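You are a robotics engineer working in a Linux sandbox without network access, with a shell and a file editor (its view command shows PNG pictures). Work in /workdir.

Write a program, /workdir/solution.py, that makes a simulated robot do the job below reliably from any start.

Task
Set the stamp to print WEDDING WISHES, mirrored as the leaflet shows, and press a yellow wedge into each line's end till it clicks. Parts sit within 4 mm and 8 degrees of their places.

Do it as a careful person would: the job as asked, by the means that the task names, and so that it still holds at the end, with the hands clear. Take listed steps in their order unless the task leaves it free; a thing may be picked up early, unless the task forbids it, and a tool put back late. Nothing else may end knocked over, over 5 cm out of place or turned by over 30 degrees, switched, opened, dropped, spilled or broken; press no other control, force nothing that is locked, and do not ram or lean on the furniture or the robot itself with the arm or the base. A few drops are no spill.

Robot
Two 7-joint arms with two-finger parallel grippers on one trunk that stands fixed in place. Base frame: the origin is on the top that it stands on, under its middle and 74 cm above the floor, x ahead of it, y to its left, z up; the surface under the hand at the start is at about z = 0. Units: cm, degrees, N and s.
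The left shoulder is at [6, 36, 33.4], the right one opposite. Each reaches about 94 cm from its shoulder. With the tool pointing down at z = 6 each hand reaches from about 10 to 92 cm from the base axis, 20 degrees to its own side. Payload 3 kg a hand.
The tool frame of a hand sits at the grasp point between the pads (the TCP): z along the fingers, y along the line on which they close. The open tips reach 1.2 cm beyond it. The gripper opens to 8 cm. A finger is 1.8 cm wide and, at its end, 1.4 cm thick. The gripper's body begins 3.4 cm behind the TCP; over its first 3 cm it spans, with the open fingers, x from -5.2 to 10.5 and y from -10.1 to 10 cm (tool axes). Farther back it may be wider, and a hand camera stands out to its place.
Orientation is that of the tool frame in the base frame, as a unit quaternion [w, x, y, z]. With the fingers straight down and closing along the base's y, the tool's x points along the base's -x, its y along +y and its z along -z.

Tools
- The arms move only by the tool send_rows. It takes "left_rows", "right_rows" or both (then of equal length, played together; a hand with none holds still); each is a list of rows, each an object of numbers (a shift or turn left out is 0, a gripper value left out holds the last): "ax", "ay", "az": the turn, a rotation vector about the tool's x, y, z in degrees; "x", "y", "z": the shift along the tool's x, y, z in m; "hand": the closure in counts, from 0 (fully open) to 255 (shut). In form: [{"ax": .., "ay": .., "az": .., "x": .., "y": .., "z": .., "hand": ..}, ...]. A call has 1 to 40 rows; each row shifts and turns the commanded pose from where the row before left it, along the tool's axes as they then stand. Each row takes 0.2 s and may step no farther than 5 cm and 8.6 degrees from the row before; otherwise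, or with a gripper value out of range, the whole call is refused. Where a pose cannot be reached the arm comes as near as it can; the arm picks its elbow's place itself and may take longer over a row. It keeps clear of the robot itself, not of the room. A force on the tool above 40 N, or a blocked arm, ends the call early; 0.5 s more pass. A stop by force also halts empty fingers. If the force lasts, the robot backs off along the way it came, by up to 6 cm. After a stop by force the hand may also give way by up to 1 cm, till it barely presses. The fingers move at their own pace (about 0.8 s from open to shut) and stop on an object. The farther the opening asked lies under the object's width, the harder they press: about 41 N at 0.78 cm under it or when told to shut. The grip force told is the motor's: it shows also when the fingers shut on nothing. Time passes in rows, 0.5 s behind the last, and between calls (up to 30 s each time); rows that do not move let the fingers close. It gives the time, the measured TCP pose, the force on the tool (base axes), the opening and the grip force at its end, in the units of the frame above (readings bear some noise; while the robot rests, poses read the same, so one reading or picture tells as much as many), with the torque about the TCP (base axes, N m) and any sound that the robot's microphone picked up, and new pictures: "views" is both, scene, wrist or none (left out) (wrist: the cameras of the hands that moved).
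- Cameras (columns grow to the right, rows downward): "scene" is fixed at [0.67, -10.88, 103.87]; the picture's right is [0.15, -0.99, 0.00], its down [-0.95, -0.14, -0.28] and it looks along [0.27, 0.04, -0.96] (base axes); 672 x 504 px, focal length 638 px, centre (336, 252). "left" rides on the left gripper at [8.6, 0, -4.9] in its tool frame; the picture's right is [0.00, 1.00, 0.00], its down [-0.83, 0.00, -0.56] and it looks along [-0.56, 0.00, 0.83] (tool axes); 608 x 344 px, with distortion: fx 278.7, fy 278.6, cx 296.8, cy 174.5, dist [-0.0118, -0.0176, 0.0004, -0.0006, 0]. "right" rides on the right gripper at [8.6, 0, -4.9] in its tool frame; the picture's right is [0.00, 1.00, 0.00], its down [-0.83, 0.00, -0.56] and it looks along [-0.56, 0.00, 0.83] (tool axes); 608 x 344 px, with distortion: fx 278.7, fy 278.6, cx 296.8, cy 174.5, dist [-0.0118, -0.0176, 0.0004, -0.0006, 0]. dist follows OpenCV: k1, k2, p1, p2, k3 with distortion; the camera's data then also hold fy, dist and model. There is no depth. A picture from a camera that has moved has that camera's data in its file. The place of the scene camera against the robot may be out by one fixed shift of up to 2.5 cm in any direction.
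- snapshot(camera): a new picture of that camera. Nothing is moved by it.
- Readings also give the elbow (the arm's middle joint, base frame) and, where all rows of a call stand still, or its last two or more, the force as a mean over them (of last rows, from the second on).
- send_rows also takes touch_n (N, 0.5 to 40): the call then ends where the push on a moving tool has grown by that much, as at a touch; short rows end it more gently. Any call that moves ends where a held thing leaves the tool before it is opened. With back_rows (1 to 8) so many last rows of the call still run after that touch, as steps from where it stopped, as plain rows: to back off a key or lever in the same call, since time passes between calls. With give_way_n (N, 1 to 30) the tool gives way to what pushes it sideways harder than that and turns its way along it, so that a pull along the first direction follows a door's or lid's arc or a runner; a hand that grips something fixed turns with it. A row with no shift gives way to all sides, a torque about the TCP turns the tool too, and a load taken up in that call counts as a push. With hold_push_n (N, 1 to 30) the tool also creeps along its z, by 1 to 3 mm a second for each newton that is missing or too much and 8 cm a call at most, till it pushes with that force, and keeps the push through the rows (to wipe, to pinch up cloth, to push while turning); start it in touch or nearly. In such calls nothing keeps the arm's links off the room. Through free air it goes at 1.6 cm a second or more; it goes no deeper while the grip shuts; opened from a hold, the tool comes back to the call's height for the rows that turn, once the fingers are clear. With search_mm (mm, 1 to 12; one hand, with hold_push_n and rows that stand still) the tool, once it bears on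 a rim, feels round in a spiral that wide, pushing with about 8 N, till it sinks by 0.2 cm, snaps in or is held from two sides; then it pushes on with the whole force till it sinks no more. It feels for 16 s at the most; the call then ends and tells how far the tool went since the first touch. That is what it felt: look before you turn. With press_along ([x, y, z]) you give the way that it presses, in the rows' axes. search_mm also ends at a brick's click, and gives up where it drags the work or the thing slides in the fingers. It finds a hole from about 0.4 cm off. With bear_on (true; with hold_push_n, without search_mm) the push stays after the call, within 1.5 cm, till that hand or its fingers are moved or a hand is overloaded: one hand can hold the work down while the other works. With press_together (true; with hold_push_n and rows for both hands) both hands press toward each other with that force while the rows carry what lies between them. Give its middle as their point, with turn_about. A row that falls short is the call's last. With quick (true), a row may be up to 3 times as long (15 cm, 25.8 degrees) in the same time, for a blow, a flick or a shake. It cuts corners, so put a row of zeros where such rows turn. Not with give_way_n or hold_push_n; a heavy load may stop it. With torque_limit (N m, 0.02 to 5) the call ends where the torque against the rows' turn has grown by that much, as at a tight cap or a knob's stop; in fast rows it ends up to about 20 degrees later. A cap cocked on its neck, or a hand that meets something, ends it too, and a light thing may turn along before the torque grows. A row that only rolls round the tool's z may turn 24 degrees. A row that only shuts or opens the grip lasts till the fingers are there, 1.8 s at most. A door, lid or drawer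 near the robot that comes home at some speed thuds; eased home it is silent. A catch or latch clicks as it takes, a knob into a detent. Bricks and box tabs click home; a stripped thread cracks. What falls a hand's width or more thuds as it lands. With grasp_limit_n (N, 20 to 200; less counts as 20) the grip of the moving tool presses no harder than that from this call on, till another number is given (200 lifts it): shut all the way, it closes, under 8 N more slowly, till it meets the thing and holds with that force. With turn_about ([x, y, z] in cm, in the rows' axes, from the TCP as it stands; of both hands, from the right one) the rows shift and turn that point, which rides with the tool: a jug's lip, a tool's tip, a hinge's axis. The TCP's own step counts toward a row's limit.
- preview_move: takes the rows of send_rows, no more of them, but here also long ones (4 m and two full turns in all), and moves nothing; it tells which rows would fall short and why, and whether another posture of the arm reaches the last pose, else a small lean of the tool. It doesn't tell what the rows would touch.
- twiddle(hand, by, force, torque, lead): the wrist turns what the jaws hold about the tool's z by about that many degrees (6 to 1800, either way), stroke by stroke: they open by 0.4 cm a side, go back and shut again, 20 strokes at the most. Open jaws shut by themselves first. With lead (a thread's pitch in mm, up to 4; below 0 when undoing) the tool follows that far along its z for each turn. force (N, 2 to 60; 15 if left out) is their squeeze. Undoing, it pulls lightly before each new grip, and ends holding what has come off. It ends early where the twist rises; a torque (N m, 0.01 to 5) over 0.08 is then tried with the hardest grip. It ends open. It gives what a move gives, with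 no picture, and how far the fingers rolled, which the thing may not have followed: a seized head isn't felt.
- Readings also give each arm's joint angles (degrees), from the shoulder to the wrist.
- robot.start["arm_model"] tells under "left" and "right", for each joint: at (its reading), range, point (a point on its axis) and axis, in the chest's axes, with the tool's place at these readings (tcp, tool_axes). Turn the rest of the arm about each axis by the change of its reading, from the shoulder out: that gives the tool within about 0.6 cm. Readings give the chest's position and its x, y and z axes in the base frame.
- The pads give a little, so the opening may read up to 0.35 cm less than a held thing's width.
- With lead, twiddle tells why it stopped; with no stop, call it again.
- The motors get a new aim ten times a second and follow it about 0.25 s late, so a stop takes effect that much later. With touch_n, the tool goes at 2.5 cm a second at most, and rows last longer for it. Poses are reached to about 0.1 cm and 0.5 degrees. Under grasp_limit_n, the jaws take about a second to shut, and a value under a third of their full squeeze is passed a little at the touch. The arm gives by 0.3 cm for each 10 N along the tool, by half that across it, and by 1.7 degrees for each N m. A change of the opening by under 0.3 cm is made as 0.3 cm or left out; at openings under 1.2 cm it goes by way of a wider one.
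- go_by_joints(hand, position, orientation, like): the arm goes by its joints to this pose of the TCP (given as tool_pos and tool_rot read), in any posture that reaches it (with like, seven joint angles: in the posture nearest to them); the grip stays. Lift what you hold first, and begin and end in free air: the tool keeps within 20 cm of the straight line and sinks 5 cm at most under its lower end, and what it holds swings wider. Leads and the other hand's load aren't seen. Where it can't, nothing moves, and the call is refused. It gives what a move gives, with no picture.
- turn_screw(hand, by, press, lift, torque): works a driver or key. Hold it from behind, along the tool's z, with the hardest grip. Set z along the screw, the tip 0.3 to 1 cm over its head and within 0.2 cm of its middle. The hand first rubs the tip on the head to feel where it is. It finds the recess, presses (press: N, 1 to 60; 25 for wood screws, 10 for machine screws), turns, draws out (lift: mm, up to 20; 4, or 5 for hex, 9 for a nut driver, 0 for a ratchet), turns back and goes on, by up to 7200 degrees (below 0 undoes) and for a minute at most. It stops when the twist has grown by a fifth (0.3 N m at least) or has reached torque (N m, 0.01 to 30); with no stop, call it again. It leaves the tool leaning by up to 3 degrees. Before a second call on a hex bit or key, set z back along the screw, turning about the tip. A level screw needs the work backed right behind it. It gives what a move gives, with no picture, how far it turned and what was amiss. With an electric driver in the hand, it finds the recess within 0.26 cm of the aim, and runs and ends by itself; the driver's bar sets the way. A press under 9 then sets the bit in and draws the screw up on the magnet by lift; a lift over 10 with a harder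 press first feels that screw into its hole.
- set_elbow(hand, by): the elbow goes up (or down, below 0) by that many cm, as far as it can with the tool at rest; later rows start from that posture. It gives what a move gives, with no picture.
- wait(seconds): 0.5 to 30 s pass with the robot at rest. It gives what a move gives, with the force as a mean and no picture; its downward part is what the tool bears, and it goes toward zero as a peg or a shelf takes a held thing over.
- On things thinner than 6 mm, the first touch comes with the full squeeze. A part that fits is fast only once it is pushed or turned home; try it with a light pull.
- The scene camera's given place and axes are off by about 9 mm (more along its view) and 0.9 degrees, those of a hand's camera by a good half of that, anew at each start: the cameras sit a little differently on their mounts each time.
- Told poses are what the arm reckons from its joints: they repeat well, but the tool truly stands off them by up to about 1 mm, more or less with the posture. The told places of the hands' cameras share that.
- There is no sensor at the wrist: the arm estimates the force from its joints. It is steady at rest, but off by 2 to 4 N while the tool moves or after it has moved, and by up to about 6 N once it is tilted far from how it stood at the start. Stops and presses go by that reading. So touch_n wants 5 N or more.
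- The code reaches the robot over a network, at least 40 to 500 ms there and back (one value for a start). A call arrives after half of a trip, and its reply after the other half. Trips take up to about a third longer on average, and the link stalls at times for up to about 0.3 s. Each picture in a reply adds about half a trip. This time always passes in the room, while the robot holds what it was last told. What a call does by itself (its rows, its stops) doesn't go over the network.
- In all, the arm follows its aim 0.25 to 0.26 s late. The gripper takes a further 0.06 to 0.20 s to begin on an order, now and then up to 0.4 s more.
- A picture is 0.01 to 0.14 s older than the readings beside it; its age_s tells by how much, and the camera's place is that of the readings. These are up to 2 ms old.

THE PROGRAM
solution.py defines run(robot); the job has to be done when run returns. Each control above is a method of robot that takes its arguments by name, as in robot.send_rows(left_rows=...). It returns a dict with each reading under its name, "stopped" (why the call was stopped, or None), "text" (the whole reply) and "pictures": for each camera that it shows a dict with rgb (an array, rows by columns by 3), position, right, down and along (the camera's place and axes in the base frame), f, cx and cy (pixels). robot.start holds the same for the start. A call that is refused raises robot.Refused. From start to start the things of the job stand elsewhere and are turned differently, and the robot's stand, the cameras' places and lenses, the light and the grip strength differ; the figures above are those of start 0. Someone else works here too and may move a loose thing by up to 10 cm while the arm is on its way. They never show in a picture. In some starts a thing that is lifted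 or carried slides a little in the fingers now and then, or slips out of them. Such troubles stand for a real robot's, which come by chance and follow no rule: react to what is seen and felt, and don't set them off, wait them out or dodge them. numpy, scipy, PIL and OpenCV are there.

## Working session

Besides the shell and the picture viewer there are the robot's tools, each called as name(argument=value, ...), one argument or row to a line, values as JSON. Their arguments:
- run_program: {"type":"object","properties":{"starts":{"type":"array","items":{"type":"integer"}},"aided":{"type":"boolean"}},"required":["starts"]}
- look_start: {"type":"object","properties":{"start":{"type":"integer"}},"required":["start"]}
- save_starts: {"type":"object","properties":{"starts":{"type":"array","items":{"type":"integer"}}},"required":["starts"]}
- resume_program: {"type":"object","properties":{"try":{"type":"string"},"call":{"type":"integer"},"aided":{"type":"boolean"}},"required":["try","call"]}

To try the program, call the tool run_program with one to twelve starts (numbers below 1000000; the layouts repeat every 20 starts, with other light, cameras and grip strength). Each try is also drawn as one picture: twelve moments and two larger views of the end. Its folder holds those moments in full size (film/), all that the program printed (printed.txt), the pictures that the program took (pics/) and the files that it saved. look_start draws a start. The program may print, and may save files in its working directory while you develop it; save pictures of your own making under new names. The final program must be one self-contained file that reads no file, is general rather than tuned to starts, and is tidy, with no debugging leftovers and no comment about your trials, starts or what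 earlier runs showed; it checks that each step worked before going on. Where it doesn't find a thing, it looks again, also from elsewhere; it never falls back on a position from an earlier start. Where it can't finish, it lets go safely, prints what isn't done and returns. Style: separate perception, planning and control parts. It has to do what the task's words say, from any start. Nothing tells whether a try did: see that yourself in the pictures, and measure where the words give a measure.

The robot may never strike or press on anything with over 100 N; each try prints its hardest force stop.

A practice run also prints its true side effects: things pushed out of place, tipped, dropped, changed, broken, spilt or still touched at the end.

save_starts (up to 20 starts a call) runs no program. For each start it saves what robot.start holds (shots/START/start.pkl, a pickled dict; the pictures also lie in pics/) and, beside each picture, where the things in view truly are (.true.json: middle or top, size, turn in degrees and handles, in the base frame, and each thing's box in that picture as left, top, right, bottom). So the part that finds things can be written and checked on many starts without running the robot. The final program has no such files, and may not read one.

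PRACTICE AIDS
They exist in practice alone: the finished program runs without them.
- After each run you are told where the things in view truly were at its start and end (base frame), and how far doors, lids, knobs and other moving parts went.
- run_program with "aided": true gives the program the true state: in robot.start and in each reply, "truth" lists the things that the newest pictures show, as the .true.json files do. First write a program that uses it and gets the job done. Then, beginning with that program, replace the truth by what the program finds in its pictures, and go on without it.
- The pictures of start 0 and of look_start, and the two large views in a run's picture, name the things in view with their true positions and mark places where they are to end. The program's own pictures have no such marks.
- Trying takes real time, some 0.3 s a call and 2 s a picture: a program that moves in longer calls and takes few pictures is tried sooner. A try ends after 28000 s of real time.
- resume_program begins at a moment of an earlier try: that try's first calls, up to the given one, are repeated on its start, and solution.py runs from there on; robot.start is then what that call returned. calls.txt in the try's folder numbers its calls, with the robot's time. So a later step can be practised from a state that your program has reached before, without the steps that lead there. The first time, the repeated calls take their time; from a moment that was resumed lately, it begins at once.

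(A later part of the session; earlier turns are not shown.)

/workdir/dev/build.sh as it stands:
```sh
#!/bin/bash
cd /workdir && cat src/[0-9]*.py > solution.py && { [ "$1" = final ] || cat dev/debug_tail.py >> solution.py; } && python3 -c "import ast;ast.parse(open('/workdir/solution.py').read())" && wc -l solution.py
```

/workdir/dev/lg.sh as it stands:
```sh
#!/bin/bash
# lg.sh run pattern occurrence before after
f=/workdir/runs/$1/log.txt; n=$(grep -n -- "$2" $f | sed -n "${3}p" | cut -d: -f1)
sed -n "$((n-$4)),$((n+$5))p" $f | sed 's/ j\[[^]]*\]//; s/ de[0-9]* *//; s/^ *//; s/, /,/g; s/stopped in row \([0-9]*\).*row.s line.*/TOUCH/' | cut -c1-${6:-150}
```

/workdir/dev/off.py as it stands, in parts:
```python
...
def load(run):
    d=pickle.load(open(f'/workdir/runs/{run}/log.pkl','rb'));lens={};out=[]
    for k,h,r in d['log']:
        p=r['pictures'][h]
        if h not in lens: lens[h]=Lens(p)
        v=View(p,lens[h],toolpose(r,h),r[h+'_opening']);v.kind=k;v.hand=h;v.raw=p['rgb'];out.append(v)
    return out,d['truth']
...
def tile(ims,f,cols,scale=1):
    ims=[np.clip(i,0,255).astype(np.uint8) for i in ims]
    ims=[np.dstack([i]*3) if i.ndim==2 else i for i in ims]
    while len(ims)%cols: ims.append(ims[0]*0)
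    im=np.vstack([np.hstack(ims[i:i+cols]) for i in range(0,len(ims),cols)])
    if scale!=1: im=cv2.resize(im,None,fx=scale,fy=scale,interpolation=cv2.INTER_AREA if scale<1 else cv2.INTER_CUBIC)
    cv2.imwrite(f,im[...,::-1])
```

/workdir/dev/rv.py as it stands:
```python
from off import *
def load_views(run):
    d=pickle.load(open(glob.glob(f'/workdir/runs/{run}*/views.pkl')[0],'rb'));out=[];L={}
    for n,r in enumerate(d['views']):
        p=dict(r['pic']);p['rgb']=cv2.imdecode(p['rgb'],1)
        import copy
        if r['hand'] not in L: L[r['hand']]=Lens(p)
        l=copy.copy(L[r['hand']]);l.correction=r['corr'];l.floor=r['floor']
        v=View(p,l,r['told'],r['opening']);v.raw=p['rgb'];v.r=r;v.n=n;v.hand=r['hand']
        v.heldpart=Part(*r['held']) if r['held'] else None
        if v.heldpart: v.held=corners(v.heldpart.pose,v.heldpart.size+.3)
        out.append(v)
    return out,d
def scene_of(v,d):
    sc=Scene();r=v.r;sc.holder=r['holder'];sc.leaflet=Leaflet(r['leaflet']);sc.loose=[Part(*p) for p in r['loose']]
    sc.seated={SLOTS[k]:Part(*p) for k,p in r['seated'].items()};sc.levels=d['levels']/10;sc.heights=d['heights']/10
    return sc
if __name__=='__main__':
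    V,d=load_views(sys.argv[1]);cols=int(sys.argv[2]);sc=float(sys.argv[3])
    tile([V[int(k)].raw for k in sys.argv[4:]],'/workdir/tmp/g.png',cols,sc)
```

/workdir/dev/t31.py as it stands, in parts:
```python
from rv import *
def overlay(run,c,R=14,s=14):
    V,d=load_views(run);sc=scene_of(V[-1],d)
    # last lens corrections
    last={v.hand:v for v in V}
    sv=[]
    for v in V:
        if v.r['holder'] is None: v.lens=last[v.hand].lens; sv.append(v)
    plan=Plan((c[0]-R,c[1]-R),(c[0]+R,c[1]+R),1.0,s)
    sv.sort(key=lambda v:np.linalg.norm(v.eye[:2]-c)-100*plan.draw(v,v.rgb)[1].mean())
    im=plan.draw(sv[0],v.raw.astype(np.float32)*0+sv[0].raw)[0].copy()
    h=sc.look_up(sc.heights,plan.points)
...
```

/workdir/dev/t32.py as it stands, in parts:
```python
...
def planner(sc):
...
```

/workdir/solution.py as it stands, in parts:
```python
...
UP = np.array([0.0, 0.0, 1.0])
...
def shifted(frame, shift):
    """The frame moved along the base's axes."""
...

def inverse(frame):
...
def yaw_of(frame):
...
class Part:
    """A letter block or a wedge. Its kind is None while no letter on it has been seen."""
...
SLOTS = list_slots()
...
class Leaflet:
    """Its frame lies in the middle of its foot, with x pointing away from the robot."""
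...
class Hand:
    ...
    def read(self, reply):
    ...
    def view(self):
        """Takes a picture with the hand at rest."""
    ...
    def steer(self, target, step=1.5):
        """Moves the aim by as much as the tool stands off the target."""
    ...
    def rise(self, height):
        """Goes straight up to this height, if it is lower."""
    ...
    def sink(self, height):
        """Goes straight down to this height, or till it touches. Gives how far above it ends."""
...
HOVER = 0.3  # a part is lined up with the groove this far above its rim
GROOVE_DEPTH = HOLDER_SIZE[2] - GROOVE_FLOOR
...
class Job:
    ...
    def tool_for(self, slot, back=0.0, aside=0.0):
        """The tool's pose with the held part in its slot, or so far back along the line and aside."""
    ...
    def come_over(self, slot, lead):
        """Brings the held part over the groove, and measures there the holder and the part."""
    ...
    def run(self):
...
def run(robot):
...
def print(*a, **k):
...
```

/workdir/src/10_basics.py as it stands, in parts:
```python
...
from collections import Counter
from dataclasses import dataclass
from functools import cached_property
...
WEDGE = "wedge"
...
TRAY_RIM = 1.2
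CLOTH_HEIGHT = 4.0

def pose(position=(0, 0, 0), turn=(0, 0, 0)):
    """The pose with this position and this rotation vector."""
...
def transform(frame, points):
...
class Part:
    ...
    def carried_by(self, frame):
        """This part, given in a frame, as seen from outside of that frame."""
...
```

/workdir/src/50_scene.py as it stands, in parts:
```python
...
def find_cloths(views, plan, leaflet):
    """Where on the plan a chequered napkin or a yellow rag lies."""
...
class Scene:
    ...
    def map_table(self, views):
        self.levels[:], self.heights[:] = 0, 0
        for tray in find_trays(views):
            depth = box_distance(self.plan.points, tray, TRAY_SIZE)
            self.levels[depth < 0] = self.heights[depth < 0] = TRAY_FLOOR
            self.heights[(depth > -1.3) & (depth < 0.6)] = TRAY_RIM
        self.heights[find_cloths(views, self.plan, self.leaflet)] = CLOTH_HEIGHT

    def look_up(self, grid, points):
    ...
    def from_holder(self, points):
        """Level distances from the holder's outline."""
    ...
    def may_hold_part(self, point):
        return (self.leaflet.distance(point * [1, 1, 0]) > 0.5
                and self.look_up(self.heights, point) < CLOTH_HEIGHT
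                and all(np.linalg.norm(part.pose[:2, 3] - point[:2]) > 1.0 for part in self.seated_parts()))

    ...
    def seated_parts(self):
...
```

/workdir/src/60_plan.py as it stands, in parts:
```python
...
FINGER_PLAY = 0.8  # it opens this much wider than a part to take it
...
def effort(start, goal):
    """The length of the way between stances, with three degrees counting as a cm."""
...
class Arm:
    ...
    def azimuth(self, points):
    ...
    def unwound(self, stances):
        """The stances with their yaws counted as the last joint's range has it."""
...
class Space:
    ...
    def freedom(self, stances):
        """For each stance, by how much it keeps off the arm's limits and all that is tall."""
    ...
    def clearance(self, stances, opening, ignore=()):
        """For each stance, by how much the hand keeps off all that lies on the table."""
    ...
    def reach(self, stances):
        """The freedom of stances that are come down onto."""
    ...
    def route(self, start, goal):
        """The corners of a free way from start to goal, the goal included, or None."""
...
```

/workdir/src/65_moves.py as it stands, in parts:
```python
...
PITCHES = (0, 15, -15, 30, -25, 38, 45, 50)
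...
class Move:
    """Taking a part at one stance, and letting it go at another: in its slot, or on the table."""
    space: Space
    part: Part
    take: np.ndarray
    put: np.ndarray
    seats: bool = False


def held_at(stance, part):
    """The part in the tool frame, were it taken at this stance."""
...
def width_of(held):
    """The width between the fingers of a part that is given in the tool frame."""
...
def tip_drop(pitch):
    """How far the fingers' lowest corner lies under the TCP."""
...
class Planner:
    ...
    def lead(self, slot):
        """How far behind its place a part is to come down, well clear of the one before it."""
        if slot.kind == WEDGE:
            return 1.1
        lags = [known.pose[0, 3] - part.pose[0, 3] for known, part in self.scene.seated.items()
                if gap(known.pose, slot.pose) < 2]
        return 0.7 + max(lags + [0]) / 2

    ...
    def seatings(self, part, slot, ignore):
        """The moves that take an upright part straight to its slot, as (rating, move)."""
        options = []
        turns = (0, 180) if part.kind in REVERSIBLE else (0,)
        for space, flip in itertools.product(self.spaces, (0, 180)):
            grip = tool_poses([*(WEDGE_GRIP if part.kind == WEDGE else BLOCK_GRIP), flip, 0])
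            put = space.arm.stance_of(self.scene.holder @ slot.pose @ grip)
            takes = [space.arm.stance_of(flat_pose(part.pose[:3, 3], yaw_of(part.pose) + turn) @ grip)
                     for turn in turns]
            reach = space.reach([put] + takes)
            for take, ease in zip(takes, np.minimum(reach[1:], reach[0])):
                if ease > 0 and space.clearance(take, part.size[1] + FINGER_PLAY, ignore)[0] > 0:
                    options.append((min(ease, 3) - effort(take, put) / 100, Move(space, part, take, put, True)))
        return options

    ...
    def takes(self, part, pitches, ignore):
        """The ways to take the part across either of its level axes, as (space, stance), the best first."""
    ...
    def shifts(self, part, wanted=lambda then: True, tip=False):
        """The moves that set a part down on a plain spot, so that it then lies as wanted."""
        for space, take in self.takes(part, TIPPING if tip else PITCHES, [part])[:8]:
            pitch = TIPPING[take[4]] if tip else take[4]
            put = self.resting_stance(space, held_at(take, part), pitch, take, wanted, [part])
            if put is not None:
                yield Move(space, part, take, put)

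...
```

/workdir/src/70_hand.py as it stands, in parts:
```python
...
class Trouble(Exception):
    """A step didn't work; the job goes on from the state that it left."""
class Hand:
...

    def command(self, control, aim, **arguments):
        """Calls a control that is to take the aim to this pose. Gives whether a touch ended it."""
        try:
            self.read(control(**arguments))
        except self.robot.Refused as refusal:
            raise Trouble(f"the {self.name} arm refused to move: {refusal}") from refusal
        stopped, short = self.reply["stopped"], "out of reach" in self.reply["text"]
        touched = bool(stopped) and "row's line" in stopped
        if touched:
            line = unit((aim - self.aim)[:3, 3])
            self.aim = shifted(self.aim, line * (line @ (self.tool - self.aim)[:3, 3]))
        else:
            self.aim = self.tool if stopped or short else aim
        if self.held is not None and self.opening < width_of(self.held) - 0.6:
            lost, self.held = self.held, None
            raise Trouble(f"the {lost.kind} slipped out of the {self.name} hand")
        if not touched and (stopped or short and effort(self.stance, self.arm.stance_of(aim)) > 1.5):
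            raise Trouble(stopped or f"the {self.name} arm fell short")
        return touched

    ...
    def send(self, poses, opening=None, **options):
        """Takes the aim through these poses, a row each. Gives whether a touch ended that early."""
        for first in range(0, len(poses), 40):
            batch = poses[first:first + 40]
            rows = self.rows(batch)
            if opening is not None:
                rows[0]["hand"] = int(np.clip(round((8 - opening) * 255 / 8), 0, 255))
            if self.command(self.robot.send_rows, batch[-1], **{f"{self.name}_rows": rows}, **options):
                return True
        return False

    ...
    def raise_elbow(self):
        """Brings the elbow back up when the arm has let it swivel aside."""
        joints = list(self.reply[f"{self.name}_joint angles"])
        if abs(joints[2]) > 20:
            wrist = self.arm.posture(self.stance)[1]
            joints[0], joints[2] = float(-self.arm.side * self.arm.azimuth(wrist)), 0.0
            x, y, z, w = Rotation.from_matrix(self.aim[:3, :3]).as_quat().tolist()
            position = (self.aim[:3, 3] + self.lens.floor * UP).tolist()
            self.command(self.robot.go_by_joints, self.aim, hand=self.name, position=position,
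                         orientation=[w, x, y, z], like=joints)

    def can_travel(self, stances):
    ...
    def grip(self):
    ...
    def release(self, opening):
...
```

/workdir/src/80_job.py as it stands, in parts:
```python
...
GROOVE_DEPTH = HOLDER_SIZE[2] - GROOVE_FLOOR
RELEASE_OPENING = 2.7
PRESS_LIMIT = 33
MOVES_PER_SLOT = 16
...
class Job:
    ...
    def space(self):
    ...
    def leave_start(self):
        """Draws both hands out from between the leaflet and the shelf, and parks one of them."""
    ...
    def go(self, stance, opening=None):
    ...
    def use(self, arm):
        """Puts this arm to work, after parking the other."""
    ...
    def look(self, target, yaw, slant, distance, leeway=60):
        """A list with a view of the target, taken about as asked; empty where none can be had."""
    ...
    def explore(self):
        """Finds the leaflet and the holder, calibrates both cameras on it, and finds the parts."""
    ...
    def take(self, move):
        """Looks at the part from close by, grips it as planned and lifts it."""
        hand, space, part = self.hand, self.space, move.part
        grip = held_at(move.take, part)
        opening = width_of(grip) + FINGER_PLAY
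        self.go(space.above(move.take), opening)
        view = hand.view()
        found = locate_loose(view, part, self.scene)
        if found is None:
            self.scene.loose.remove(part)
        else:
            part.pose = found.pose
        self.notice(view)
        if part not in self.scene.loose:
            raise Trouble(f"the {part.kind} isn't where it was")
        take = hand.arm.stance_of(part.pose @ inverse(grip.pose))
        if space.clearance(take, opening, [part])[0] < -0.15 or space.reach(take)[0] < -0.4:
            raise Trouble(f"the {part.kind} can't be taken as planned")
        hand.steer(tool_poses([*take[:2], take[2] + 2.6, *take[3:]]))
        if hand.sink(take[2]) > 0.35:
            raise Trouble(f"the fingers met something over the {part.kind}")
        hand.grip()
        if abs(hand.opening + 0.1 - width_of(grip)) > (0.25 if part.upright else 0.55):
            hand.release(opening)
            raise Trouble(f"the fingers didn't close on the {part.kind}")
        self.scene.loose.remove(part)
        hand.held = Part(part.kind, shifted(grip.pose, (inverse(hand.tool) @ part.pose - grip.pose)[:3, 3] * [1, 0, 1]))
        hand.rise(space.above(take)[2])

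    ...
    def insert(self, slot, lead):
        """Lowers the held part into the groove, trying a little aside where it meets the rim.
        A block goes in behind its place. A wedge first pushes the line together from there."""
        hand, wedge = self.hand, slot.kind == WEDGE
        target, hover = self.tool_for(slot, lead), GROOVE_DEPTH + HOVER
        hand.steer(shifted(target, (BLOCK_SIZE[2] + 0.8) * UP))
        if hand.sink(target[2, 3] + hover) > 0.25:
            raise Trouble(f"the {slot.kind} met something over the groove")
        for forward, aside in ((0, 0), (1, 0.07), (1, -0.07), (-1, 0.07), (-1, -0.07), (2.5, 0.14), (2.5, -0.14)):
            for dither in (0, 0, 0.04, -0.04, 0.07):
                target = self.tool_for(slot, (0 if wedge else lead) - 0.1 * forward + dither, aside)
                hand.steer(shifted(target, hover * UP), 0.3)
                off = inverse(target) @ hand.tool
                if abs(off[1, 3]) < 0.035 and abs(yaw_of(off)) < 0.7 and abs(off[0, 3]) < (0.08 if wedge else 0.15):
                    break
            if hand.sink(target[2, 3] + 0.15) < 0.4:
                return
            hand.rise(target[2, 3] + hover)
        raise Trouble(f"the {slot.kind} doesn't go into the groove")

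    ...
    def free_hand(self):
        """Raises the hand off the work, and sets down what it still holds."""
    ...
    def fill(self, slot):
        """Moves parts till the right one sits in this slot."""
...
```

```bash
cd /workdir; cat > dev/resume.py <<'EOF'
# resume.py RUN VIEW bodyfile : builds solution.py that restores the job's state at that view
import sys,pickle,glob,base64,zlib,subprocess,numpy as np
d=pickle.load(open(glob.glob(f'/workdir/runs/{sys.argv[1]}/views.pkl')[0],'rb'));n=int(sys.argv[2]);V=d['views'];r=V[n]
last={v['hand']:v for v in V[:n+1]}
st=dict(r={k:r[k] for k in ('hand','held','holder','leaflet','loose','seated')},levels=d['levels'],heights=d['heights'],
  lens={h:({k:v['pic'][k] for k in ('f','fy','cx','cy','dist')},v['corr'],v['floor']) for h,v in last.items()})
subprocess.run(['bash','/workdir/dev/build.sh'],stdout=subprocess.DEVNULL)
open('/workdir/solution.py','a').write(f'''
import base64, zlib
_S = pickle.loads(zlib.decompress(base64.b64decode({base64.b64encode(zlib.compress(pickle.dumps(st)))!r})))
def _run(robot):
    robot.start = dict(robot.start); r = _S["r"]
    robot.start["pictures"] = {{h: dict(p, rgb=np.zeros((344, 608, 3), np.uint8)) for h, (p, _, _) in _S["lens"].items()}}
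    job = Job(robot); sc = job.scene
    for h in job.hands.values():
        _, h.lens.correction, h.lens.floor = _S["lens"][h.name]; h.aim = h.tool
        if h.name == r["hand"]: job.hand = h; h.held = Part(*r["held"]) if r["held"] else None
    sc.holder = r["holder"]; sc.leaflet = Leaflet(r["leaflet"]); sc.loose = [Part(*p) for p in r["loose"]]
    sc.seated = {{SLOTS[k]: Part(*p) for k, p in r["seated"].items()}}; sc.levels[:] = _S["levels"] / 10; sc.heights[:] = _S["heights"] / 10
    body(job, robot)
'''+open(sys.argv[3]).read())
print('call',r['call'])
EOF
cat > tmp/b1.py <<'EOF'
def body(job, robot):
    hand=job.hand; slot=SLOTS[13]
    job.come_over(slot,1.1)
    t=job.tool_for(slot,1.1); hover=GROOVE_DEPTH+HOVER
    hand.steer(shifted(t,3*UP)); hand.steer(shifted(t,hover*UP),0.4)
    hand.steer(shifted(job.tool_for(slot,0.1),hover*UP),0.3)
    for back,aside in ((0.1,0),(0,.2),(0,-.2),(0,.1),(0,-.1),(0,0),(0,-.3),(0,.3),(-.15,0),(-.15,-.1),(-.15,.1),(-.15,-.2),(-.15,.2)):
        t=job.tool_for(slot,back,aside)
        hand.steer(shifted(t,hover*UP),0.3);hand.steer(shifted(t,hover*UP),0.3)
        v=hand.view(); off=inverse(job.tool_for(slot))@hand.tool
        s=hand.sink(t[2,3]+0.3); off2=inverse(job.tool_for(slot))@hand.tool
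        print(v.n,back,aside,off[:2,3].round(2),round(yaw_of(off),1),off2[:2,3].round(2),round(s,2),hand.reply[hand.name+"_ft_torque"])
        hand.rise(t[2,3]+hover)
EOF
python3 dev/resume.py 015_start108 68 tmp/b1.py; grep -c . runs/015_start108/calls.txt; grep -n "" runs/015_start108/calls.txt | sed -n '1,2p;590,592p' | cut -c1-150
```

```text
call 639
794
1:1 1.0 s send_rows
2:2 1.8 s send_rows
590:590 828.8 s send_rows
591:591 830.7 s send_rows
592:592 831.7 s send_rows
```

```bash
cd /workdir; wc -l runs/015_start108/calls.txt; grep -B2 -A1 "view68 left" runs/015_start108/log.txt | cut -c1-80; sed -n '636,641p' runs/015_start108/calls.txt
```

```text
794 runs/015_start108/calls.txt
      #638 t902.6 l 17r [31.32, -6.87, 8.59, -216.11, 0.0] o2.12 F[-0.6, 2.6, -1
      #639 t903.4 l 1r [31.33, -6.86, 8.59, -216.62, 0.11] o2.12 F[0.3, 2.5, -1.
    view68 left held wedge[-0.46, 0.0, 1.47] turn[180.0, 0.0, 0.0] s0.00
  = track_holder  True [0.0s]
636 897.0 s send_rows
637 898.5 s send_rows
638 902.6 s send_rows
639 903.4 s send_rows
640 904.5 s send_rows
641 906.1 s send_rows
```

resume_program(
  try="015_start108",
  call=639,
  aided=true,
)

```text
start 108: the program ran to its end; ended at 961 s after 67 calls; force stops 0; side effects: st wedge0 is still touched; picture: runs/016_start108/film.png
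truly, at the start (base frame, cm): type holder middle [35.3, -12.2, 1.4], turned -36.0 degrees; letter w block middle [28.5, -39.4, 1.5], turned -78.0 degrees; letter e block middle [28.5, 35.3, 1.1], turned -10.0 degrees; letter d block middle [36.4, -45.4, 1.5], turned -82.0 degrees; letter d block middle [33.1, 26.3, 1.5], turned 50.0 degrees; letter i block middle [23.4, 35.5, 1.1], turned -113.0 degrees; letter n block middle [34.5, -31.5, 1.5], turned -78.0 degrees; letter g block middle [41.7, 14.8, 1.5], turned -106.0 degrees; letter w block middle [40.4, -43.4, 1.5], turned 19.0 degrees; letter i block middle [29.5, 13.1, 1.5], turned -64.0 degrees; letter s block middle [29.5, -46.3, 1.5], turned -73.0 degrees; letter h block middle [35.5, -38.4, 1.5], turned -85.0 degrees; letter e block middle [24.9, 12.7, 1.5], turned -22.0 degrees; letter s block middle [27.1, 27.8, 1.5], turned 137.0 degrees; locking wedge middle [40.6, 7.8, 1.3], turned -99.0 degrees; locking wedge middle [27.6, -32.5, 1.3], turned -82.0 degrees
truly, at the end (base frame, cm): type holder middle [35.7, -12.6, 1.4], turned -36.0 degrees; letter w block middle [38.8, -17.3, 2.9], turned -36.0 degrees; letter e block middle [32.9, -13.1, 2.9], turned -35.0 degrees; letter d block middle [37.5, -11.4, 2.9], turned -36.0 degrees; letter d block middle [38.9, -12.4, 2.9], turned -36.0 degrees; letter i block middle [37.3, -16.3, 2.9], turned 145.0 degrees; letter n block middle [34.6, -9.3, 2.9], turned 144.0 degrees; letter g block middle [33.1, -8.3, 2.9], turned -36.0 degrees; letter w block middle [41.8, -14.5, 2.9], turned -36.0 degrees; letter i block middle [36.0, -10.4, 2.9], turned 144.0 degrees; letter s block middle [31.3, -12.0, 2.9], turned 143.0 degrees; letter h block middle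 [34.4, -14.1, 2.9], turned 145.0 degrees; letter e block middle [40.4, -13.5, 2.9], turned -36.0 degrees; letter s block middle [35.8, -15.2, 2.9], turned -35.0 degrees; locking wedge middle [31.9, -7.2, 3.9], turned 144.0 degrees; locking wedge middle [27.6, -32.5, 1.3], turned -82.0 degrees
1 0.1 0 [-0.13  0.03] -0.1 [-0.14  0.03] 0.67 [-0.22, -0.32, -0.04]
2 0 0.2 [-0.02 -0.21] 0.3 [ 0.09 -0.17] 0.68 [0.07, -0.1, -0.02]
3 0 -0.2 [-0.07  0.22] -0.1 [-0.    0.26] 0.86 [0.11, -0.15, -0.01]
4 0 0.1 [-0.01 -0.1 ] 0.2 [-0.02 -0.07] 0.66 [0.13, -0.39, 0.04]
5 0 -0.1 [0.05 0.08] 0.2 [0.11 0.2 ] 0.67 [-0.21, -0.05, -0.08]
6 0 0 [-0.04 -0.02] 0.2 [-0.03 -0.01] 0.67 [-0.22, -0.11, -0.09]
7 0 -0.3 [0.01 0.29] 0.2 [0.04 0.3 ] 0.88 [-0.33, -0.3, -0.19]
8 0 0.3 [-0.05 -0.31] -0.1 [ 0.07 -0.25] 0.86 [0.0, -0.07, 0.03]
9 -0.15 0 [0.16 0.04] -0.1 [0.16 0.07] 0.68 [-0.11, -0.22, 0.08]
10 -0.15 -0.1 [0.12 0.07] -0.0 [0.18 0.03] 0.67 [-0.05, -0.08, 0.04]
11 -0.15 0.1 [ 0.13 -0.06] -0.0 [ 0.17 -0.1 ] 0.69 [-0.12, -0.09, -0.11]
12 -0.15 -0.2 [0.13 0.2 ] -0.1 [0.19 0.19] 0.67 [-0.16, -0.11, -0.08]
13 -0.15 0.2 [ 0.17 -0.17] 0.5 [ 0.2  -0.18] 0.82 [0.03, -0.12, -0.05]
seated 13 views 14 real 117s
```

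```bash
cd /workdir; for r in 101 108 119; do grep -B2 "refused" runs/015_start$r/log.txt | grep " t[0-9]" | sed 's/ o[0-9.]* F\[[^]]*\]//; s/, /,/g; s/^ *//' | cut -c1-110 | tail -6 | awk 'NR%2==0'; done; echo; dev/lg.sh 015_start110 "passed its limit" 1 14 2 130; echo; dev/lg.sh 015_start106 "the I isn" 1 8 8 170;  dev/lg.sh 015_start106 "neither" 1 3 0 250; grep merge_s runs/015_start106/log.txt | grep -o "I\[[^]]*\]" | tail -2; echo; dev/lg.sh 015_start105 "slipped" 1 9 8 130
```

```text
#89 t144.6 l 5r [29.13,-34.62,7.52,-86.51,0.32] j[49,60,34,73,-35,58,2] de8   
#96 t155.4 l 13r [29.07,-34.62,7.45,-86.51,-0.09] j[42,65,46,73,-48,61,6] de11   
#530 t749.6 r 5r [28.38,35.22,7.69,80.18,0.16] j[44,64,43,71,-45,61,12] de10   
#536 t756.8 r 13r [28.43,35.21,7.72,80.34,-0.09] j[39,70,55,70,-57,66,15] de13   

#534 t886.5 l 1r [31.11,-5.95,5.26,-135.44,0.21] o2.13 F[0.3,0.1,-1.5]
#535 t887.6 l 1r [31.26,-6.13,5.24,-135.33,-0.21] o2.13 F[0.0,0.5,-1.7]
#536 t888.6 l 1r [31.26,-6.13,5.23,-135.95,0.21] o2.13 F[-0.3,0.6,-1.3]
#537 t889.6 l 1r [31.07,-6.12,5.21,-135.59,-0.11] o2.13 F[-0.8,0.0,-1.4]
#538 t890.7 l 1r [31.25,-6.05,5.31,-135.44,-0.11] o2.13 F[-0.8,0.2,-1.4]
#539 t892.1 l 3r [31.27,-6.08,4.23,-135.44,-0.11] o2.13 F[-1.6,0.3,-0.1]
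> press  4.07
#540 t893.4 l 2r [31.28,-6.08,4.17,-135.44,0.0] o2.13 F[-3.3,2.8,7.2]
#541 t894.4 l 1r [31.28,-6.09,4.16,-135.44,0.0] o2.13 F[-4.4,4.5,12.0]
#542 t895.7 l 2r [31.29,-6.1,4.02,-135.44,-0.04] o2.13 F[-5.0,4.6,14.6]
#543 t896.8 l 1r [31.29,-6.11,4.02,-135.44,-0.04] o2.13 F[-6.0,6.6,20.4]
#544 t898.1 l 2r [31.28,-6.16,3.97,-135.48,0.11] o2.13 F[-6.3,8.0,24.2]
#545 t899.4 l 2r [31.29,-6.17,3.93,-135.48,-0.04] o2.13 F[-5.6,7.0,26.3]
#546 t900.7 l 2r [31.29,-6.17,3.92,-135.48,0.0] o2.13 F[-6.6,9.0,32.8]
#547 t902.0 l 1r [31.25,-6.21,3.99,-135.59,-0.0] o2.13 F[-1.1,-0.4,2.6]snap stopped in row 1 (left hand): the force on the tool pa
!! Trying again: stopped in row 1 (left hand): the force on the tool passed its limit at 42 N (the readings are from after the sto
#548 t903.7 l 4r [31.24,-6.1,8.48,-135.59,-0.11] o2.13 F[1.5,0.4,-0.8]pop  

> take  right I[28.07,5.93,1.1] turn[-0.0,-0.0,150.1] s0.00 [28.28,5.8,2.47,150.1,0.0] > [35.41,5.9,4.27,71.88,0.0] seats=True
#260 t349.3 r 10r [32.06,-39.6,30.26,23.32,0.25] o2.98 F[0.2,0.5,0.3]
#261 t351.9 r 10r [34.04,-23.25,22.55,86.76,0.16] o2.98 F[-0.6,1.0,0.5]
#262 t354.5 r 10r [36.09,-6.85,14.75,150.09,0.06] o2.98 F[0.2,1.5,-0.9]
#263 t356.1 r 5r [28.38,5.9,7.78,149.98,0.06] o2.98 F[-0.2,0.1,0.9]
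#264 t356.9 r 1r [28.4,5.82,7.79,149.98,0.03] o2.98 F[0.0,0.0,0.9]
view34 right held None
= locate_loose view34 None [0.0s]
!! Trying again: the I isn't where it was
> search 
#266 t360.5 r 14r [33.71,9.61,15.32,58.63,33.81] o0.0 F[0.4,1.2,0.5]
#267 joints [65,31,-7,100,3,83,-2] 
#268 t362.4 r 1r [33.69,9.57,15.31,58.71,34.2] o0.0 F[0.9,1.4,0.1]
view35 right held None
= choose  right I[27.07,12.32,1.1] turn[0.0,0.0,149.5] s0.98 [27.29,12.2,2.47,149.53,0.0] > [35.41,5.9,4.27,71.88,0.0] seats=True [0.0s]
> take  right I[27.07,12.32,1.1] turn[0.0,0.0,149.5] s0.98 [27.29,12.2,2.47,149.53,0.0] > [35.41,5.9,4.27,71.88,0.0] seats=True
#270 t366.0 r 14r [27.33,12.15,7.87,149.51,0.11] o3.0 F[-1.1,0.5,1.3]
view48 left held None
= track_holder  True [0.0s]
= locate_seated view48 W[5.23,-2.03,2.9] turn[-0.1,0.4,0.4] s0.97 [0.0s]
!! Stopping: neither hand can bring the I to its place
I[37.21, 56.16, 1.1]
I[26.25, 47.61, 1.5]

= locate_loose view31 I[28.26,44.58,1.5] turn[0.0,0.0,37.3] s0.98 [0.0s]
#223 t380.4 l 2r [28.19,44.62,6.0,37.57,30.0] o2.97 F[-0.4,-0.3,1.6]
#224 t382.9 l 7r [28.31,44.63,3.34,37.57,30.0] o2.97 F[-0.8,-0.2,3.3]
#225 t384.4 l 1r [28.3,44.63,3.35,37.18,30.07] o2.1 F[-1.0,0.0,2.8]
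#226 t386.2 l 4r [28.31,44.63,7.93,37.18,30.07] o2.06 F[0.4,0.5,0.8]
> set_down  [28.0,6.0,3.01,30.0,30.0]
#227 t388.5 l 7r [28.18,25.29,7.74,33.71,30.04] o2.06 F[-1.1,0.0,2.2]
#228 t391.0 l 7r [28.03,6.05,7.55,30.26,30.15] o2.06 F[-0.2,1.2,0.7]
#229 joints [26,10,20,152,48,36,32] stopped (left hand): the held thing left the tool; the commanded pose is now the measured one
!! Trying again: the I slipped out of the left hand
#230 t393.6 l 1r [27.99,6.16,7.57,30.29,30.18] o0.0 F[-0.4,0.6,2.5]
> search 
#232 t397.4 l 12r [33.88,2.81,15.07,-49.89,33.88] o0.0 F[-0.1,2.7,0.1]
#233 t398.5 l 1r [33.85,2.78,15.1,-50.02,33.91] o0.0 F[0.1,2.7,0.6]
view32 left held None
#234 t401.0 l 5r [32.62,20.59,22.73,-19.76,22.17] o0.0 F[-0.8,-0.2,0.9]
#235 t403.0 l 5r [31.27,38.34,30.3,9.82,11.31] o0.0 F[-2.2,-0.3,0.5]
#236 t405.0 l 5r [30.01,56.05,37.92,39.88,0.33] o0.0 F[-0.4,-0.8,0.2]
```

```bash
cd /workdir; grep -h -B1 "snap" runs/01[25]*/log.txt | grep -o "F\[[^]]*\]" | awk -F, '{printf "%s ", $3}' | tr -d ']'; echo; cd dev; cat > t38.py <<'EOF'
from t32 import *
from t31 import overlay
run='015_start106'
V,d=load_views(run);sc=scene_of(V[-1],d);P=planner(sc)
part=[p for p in sc.loose if p.kind=='I'][0];print(part.pose[:3,3],yaw_of(part.pose),sc.leaflet.frame[:3,3])
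T=P.takes(part,PITCHES,[part]);print(len(T),[(s.arm.name,t[2:].round(1).tolist()) for s,t in T[:6]])
for sp in P.spaces:
    st=sp.arm.unwound([(*part.pose[:2,3],1.52+tip_drop(p),yaw_of(part.pose)+q,p) for p in PITCHES for q in (0,90,180,270)])
    for s,x in zip(st,sp.reach(st)):
        if x>-1: print('  ',sp.arm.name,s[2:].round(1),round(x,1),sp.clearance(s,width_of(held_at(s,part))+FINGER_PLAY,[part]).round(2))
tile([overlay(run,(37,54),20,12)],'/workdir/tmp/g.png',1)
EOF
python3 t38.py
```

```text
 15.8  12.7  16.1  8.9  14.1  9.6  13.4  12.1  14.6  14.8  15.9  13.2  17.3  13.7  17.0  11.5  13.6  13.7  15.0  11.7  15.0  13.3  17.6  10.3  14.0  12.5  13.8  10.5  14.0  32.8  2.6  14.2  17.2  11.8  16.6  15.7  17.7  11.7  13.8 
[37.21379758 56.16445584  1.1       ] 157.66041569410217 [5.29000000e+01 6.96666667e+00 8.32667268e-17]
0 []
   left [  2.9 -22.3  15. ] 2.7 [-2.26]
   left [ 2.9 67.7 15. ] 1.3 [-0.75]
   left [   2.9 -112.3  -15. ] -1.0 [-0.75]
   left [  3.  -22.3  30. ] 3.4 [-2.05]
   left [  3.  -22.3  38. ] 3.6 [-1.9]
   left [  3.  -22.3  45. ] 3.8 [-2.09]
   left [  3.  -22.3  50. ] 3.3 [-2.04]
```

View /workdir/tmp/g.png

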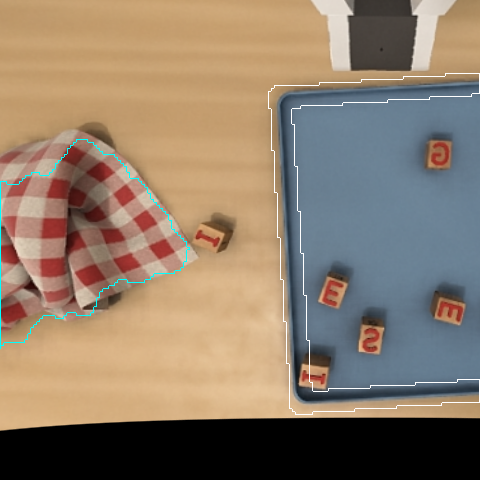

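```bash
cd /workdir; cat > dev/sub.py <<'EOF'
def sub(p,a,b):
    p='/workdir/'+p;s=open(p).read();assert s.count(a)==1,(p,s.count(a),a);open(p,'w').write(s.replace(a,b))
def between(p,a,b,new):
    p='/workdir/'+p;s=open(p).read();i=s.index(a);j=len(s) if b is None else s.index(b,i+1);open(p,'w').write(s[:i]+new+s[j:])
EOF
cd dev; python3 - <<'EOF'
from sub import *
sub('src/50_scene.py','''        self.heights[find_cloths(views, self.plan, self.leaflet)] = CLOTH_HEIGHT
''','''        cloths = find_cloths(views, self.plan, self.leaflet).astype(np.uint8)
        inside = cv2.distanceTransform(cloths, cv2.DIST_L2, 5) / self.plan.scale
        self.heights = np.maximum(self.heights, np.minimum(CLOTH_SLOPE * inside, CLOTH_HEIGHT))
''')
sub('src/50_scene.py','self.look_up(self.heights, point) < CLOTH_HEIGHT','self.look_up(self.heights, point) < TRAY_RIM + 0.1')
sub('src/10_basics.py','CLOTH_HEIGHT = 4.0','CLOTH_HEIGHT, CLOTH_SLOPE = 4.0, 0.8')
sub('src/65_moves.py','''    part: Part
    take: np.ndarray''','''    part: Part
    held: Part  # the part in the tool frame
    take: np.ndarray''')
sub('src/65_moves.py','''                    options.append((min(ease, 3) - effort(take, put) / 100, Move(space, part, take, put, True)))''','''                    move = Move(space, part, Part(part.kind, inverse(grip)), take, put, seats=True)
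                    options.append((min(ease, 3) - effort(take, put) / 100, move))''')
sub('src/65_moves.py','yield Move(space, part, take, put)','yield Move(space, part, held_at(take, part), take, put)')
sub('src/80_job.py','''        grip = held_at(move.take, part)
        opening = width_of(grip) + FINGER_PLAY
''','''        grip, opening = held_at(move.take, part), width_of(move.held) + FINGER_PLAY
''')
sub('src/80_job.py','''        hand.held = Part(part.kind, shifted(grip.pose, (inverse(hand.tool) @ part.pose - grip.pose)[:3, 3] * [1, 0, 1]))''','''        off = (inverse(hand.tool) @ part.pose - grip.pose)[:3, 3] * [1, 0, 1]
        hand.held = move.held.carried_by(pose(off))''')
sub('src/70_hand.py','''            self.command(self.robot.go_by_joints, self.aim, hand=self.name, position=position,
                         orientation=[w, x, y, z], like=joints)
''','''            with suppress(self.robot.Refused):  # then the elbow has to be where it is
                self.digest(self.robot.go_by_joints(hand=self.name, position=position,
                                                    orientation=[w, x, y, z], like=joints), self.aim)
''')
between('src/70_hand.py','    def command(','        stopped, short','''    def digest(self, reply, aim):
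        """Takes in the reply to a move toward this aim. Gives whether a touch ended the move."""
        self.read(reply)
''')
sub('src/70_hand.py','''            if self.command(self.robot.send_rows, batch[-1], **{f"{self.name}_rows": rows}, **options):
                return True
''','''            try:
                reply = self.robot.send_rows(**{f"{self.name}_rows": rows}, **options)
            except self.robot.Refused as refusal:
                raise Trouble(f"the {self.name} arm refused to move: {refusal}") from refusal
            if self.digest(reply, batch[-1]):
                return True
''')
sub('src/10_basics.py','from dataclasses','from contextlib import suppress\nfrom dataclasses')
sub('src/80_job.py','PRESS_LIMIT = 33','PRESS_LIMIT = 28')
sub('src/65_moves.py','''        if slot.kind == WEDGE:
            return 1.1
''','''        if slot.kind == WEDGE:
            return 0.7
''')
sub('src/80_job.py','''        for forward, aside in ((0, 0), (1, 0.07), (1, -0.07), (-1, 0.07), (-1, -0.07), (2.5, 0.14), (2.5, -0.14)):''','''        for forward, aside in RETRY_OFFSETS:''')
sub('src/80_job.py','(0 if wedge else lead) - 0.1 * forward + dither','(0 if wedge else lead) - forward + dither')
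sub('src/80_job.py','RELEASE_OPENING = 2.7','RETRY_OFFSETS = ((0, 0), (0, 0.07), (0, -0.07), (0.08, 0), (0.08, 0.14), (0.08, -0.14), (-0.12, 0),\n                 (-0.12, 0.08), (-0.12, -0.08), (0.18, 0.04), (0.18, -0.04))  # along the line, and aside\nRELEASE_OPENING = 2.7')
sub('src/80_job.py','A block goes in behind its place. A wedge first pushes the line together from there.','A block goes in behind its place; a wedge moves up to its place first.')
EOF
grep -n "def vantage" -A12 ../src/60_plan.py | head -0
cat > ../tmp/b2.py <<'EOF'
def body(job, robot):
    """dev: drop parts in assorted ways, then photograph them"""
    rng=np.random.default_rng(SEED); sc=job.scene
    for slot in SLOTS[len(sc.seated):SEATED]: job.fill(slot)
    done=[]
    kinds=list(KINDS)
    for k,kind in enumerate(kinds):
        try:
            cands=[m for p in sc.loose if p.kind==(WEDGE if kind=="w" else kind) and p not in done for m in itertools.islice(job.planner.shifts(p),1)]
            move=cands[0]; job.use(move.space.arm); job.take(move); hand=job.hand
            where=WHERE[k]
            for _ in range(200):
                if where=="h": p=transform(sc.holder,(rng.uniform(-7,2),rng.uniform(-3,3),0))
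                else: p=np.array([rng.uniform(24,42),rng.uniform(-35,35),0])
                if where!="h" and (sc.from_holder(p)<3 or any(np.linalg.norm(q.pose[:2,3]-p[:2])<5 for q in sc.loose) or any(np.linalg.norm(q-p[:2])<6 for q in _ST.get("drops",[]))): continue
                st=hand.arm.unwound([*p[:2],rng.uniform(7.5,9),rng.uniform(0,360),np.clip(move.take[4]+rng.choice([-25,45,55,60]),-25,60)])
                if job.space.freedom(st)[0]>1 and job.space.route(hand.stance,st): break
            job.go(st); hand.release(5); _ST.setdefault("drops",[]).append(p[:2])
        except Exception as e: print(kind,repr(e)); job.free_hand()
    seen={}
    def note(v):
        for t in job.hand.reply.get("truth") or []:
            if t.get("tilt",0)>8 or ("letter" in t["name"] or "wedge" in t["name"]) and sc.from_holder(np.array(t["centre"]))<0 and not any(np.linalg.norm(q.pose[:3,3]-t["centre"])<.6 for q in sc.seated_parts()): seen[tuple(t["centre"])]=t
    for arm,y in ((job.hand.arm,0),):
        for x,y in itertools.product((26,39),(-32,-12,8,28)):
            job.use([a for a in job.hands if a.side*(y+2)>0][0]); p=np.array([x,y,0.])
            for v in job.look(p,job.hand.arm.azimuth(p),0,24): note(v); _VIEWS[-1]["tag"]="search"
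    for c,t in list(seen.items()):
        c=np.array(c); job.use([a for a in job.hands if a.side*(c[1]+2)>0][0]); az=job.hand.arm.azimuth(c)
        for yaw,slant,dist in ((0,0,17),(0,42,14),(90,42,14),(-90,42,14),(180,42,14)):
            for v in job.look(c,az+yaw,slant,dist,30): _VIEWS[-1]["tag"]=("examine",tuple(c))
    print(len(seen),"strays")
EOF
cat > mkdrop.sh <<'EOF'
cd /workdir; bash dev/build.sh; cat tmp/b2.py >> solution.py; cat >> solution.py <<'EOT'
def _run(robot):
    global SEED,SEATED,KINDS,WHERE
    job=Job(robot); job.leave_start(); job.explore()
    SEED=int(abs(job.scene.holder[0,3])*1000); SEATED=2; KINDS="wNHGSwDI"; WHERE="tthtthtt" if SEED%2 else "httthtth"
    body(job,robot)
EOT
EOF
bash mkdrop.sh
```

```text
1858 solution.py
```

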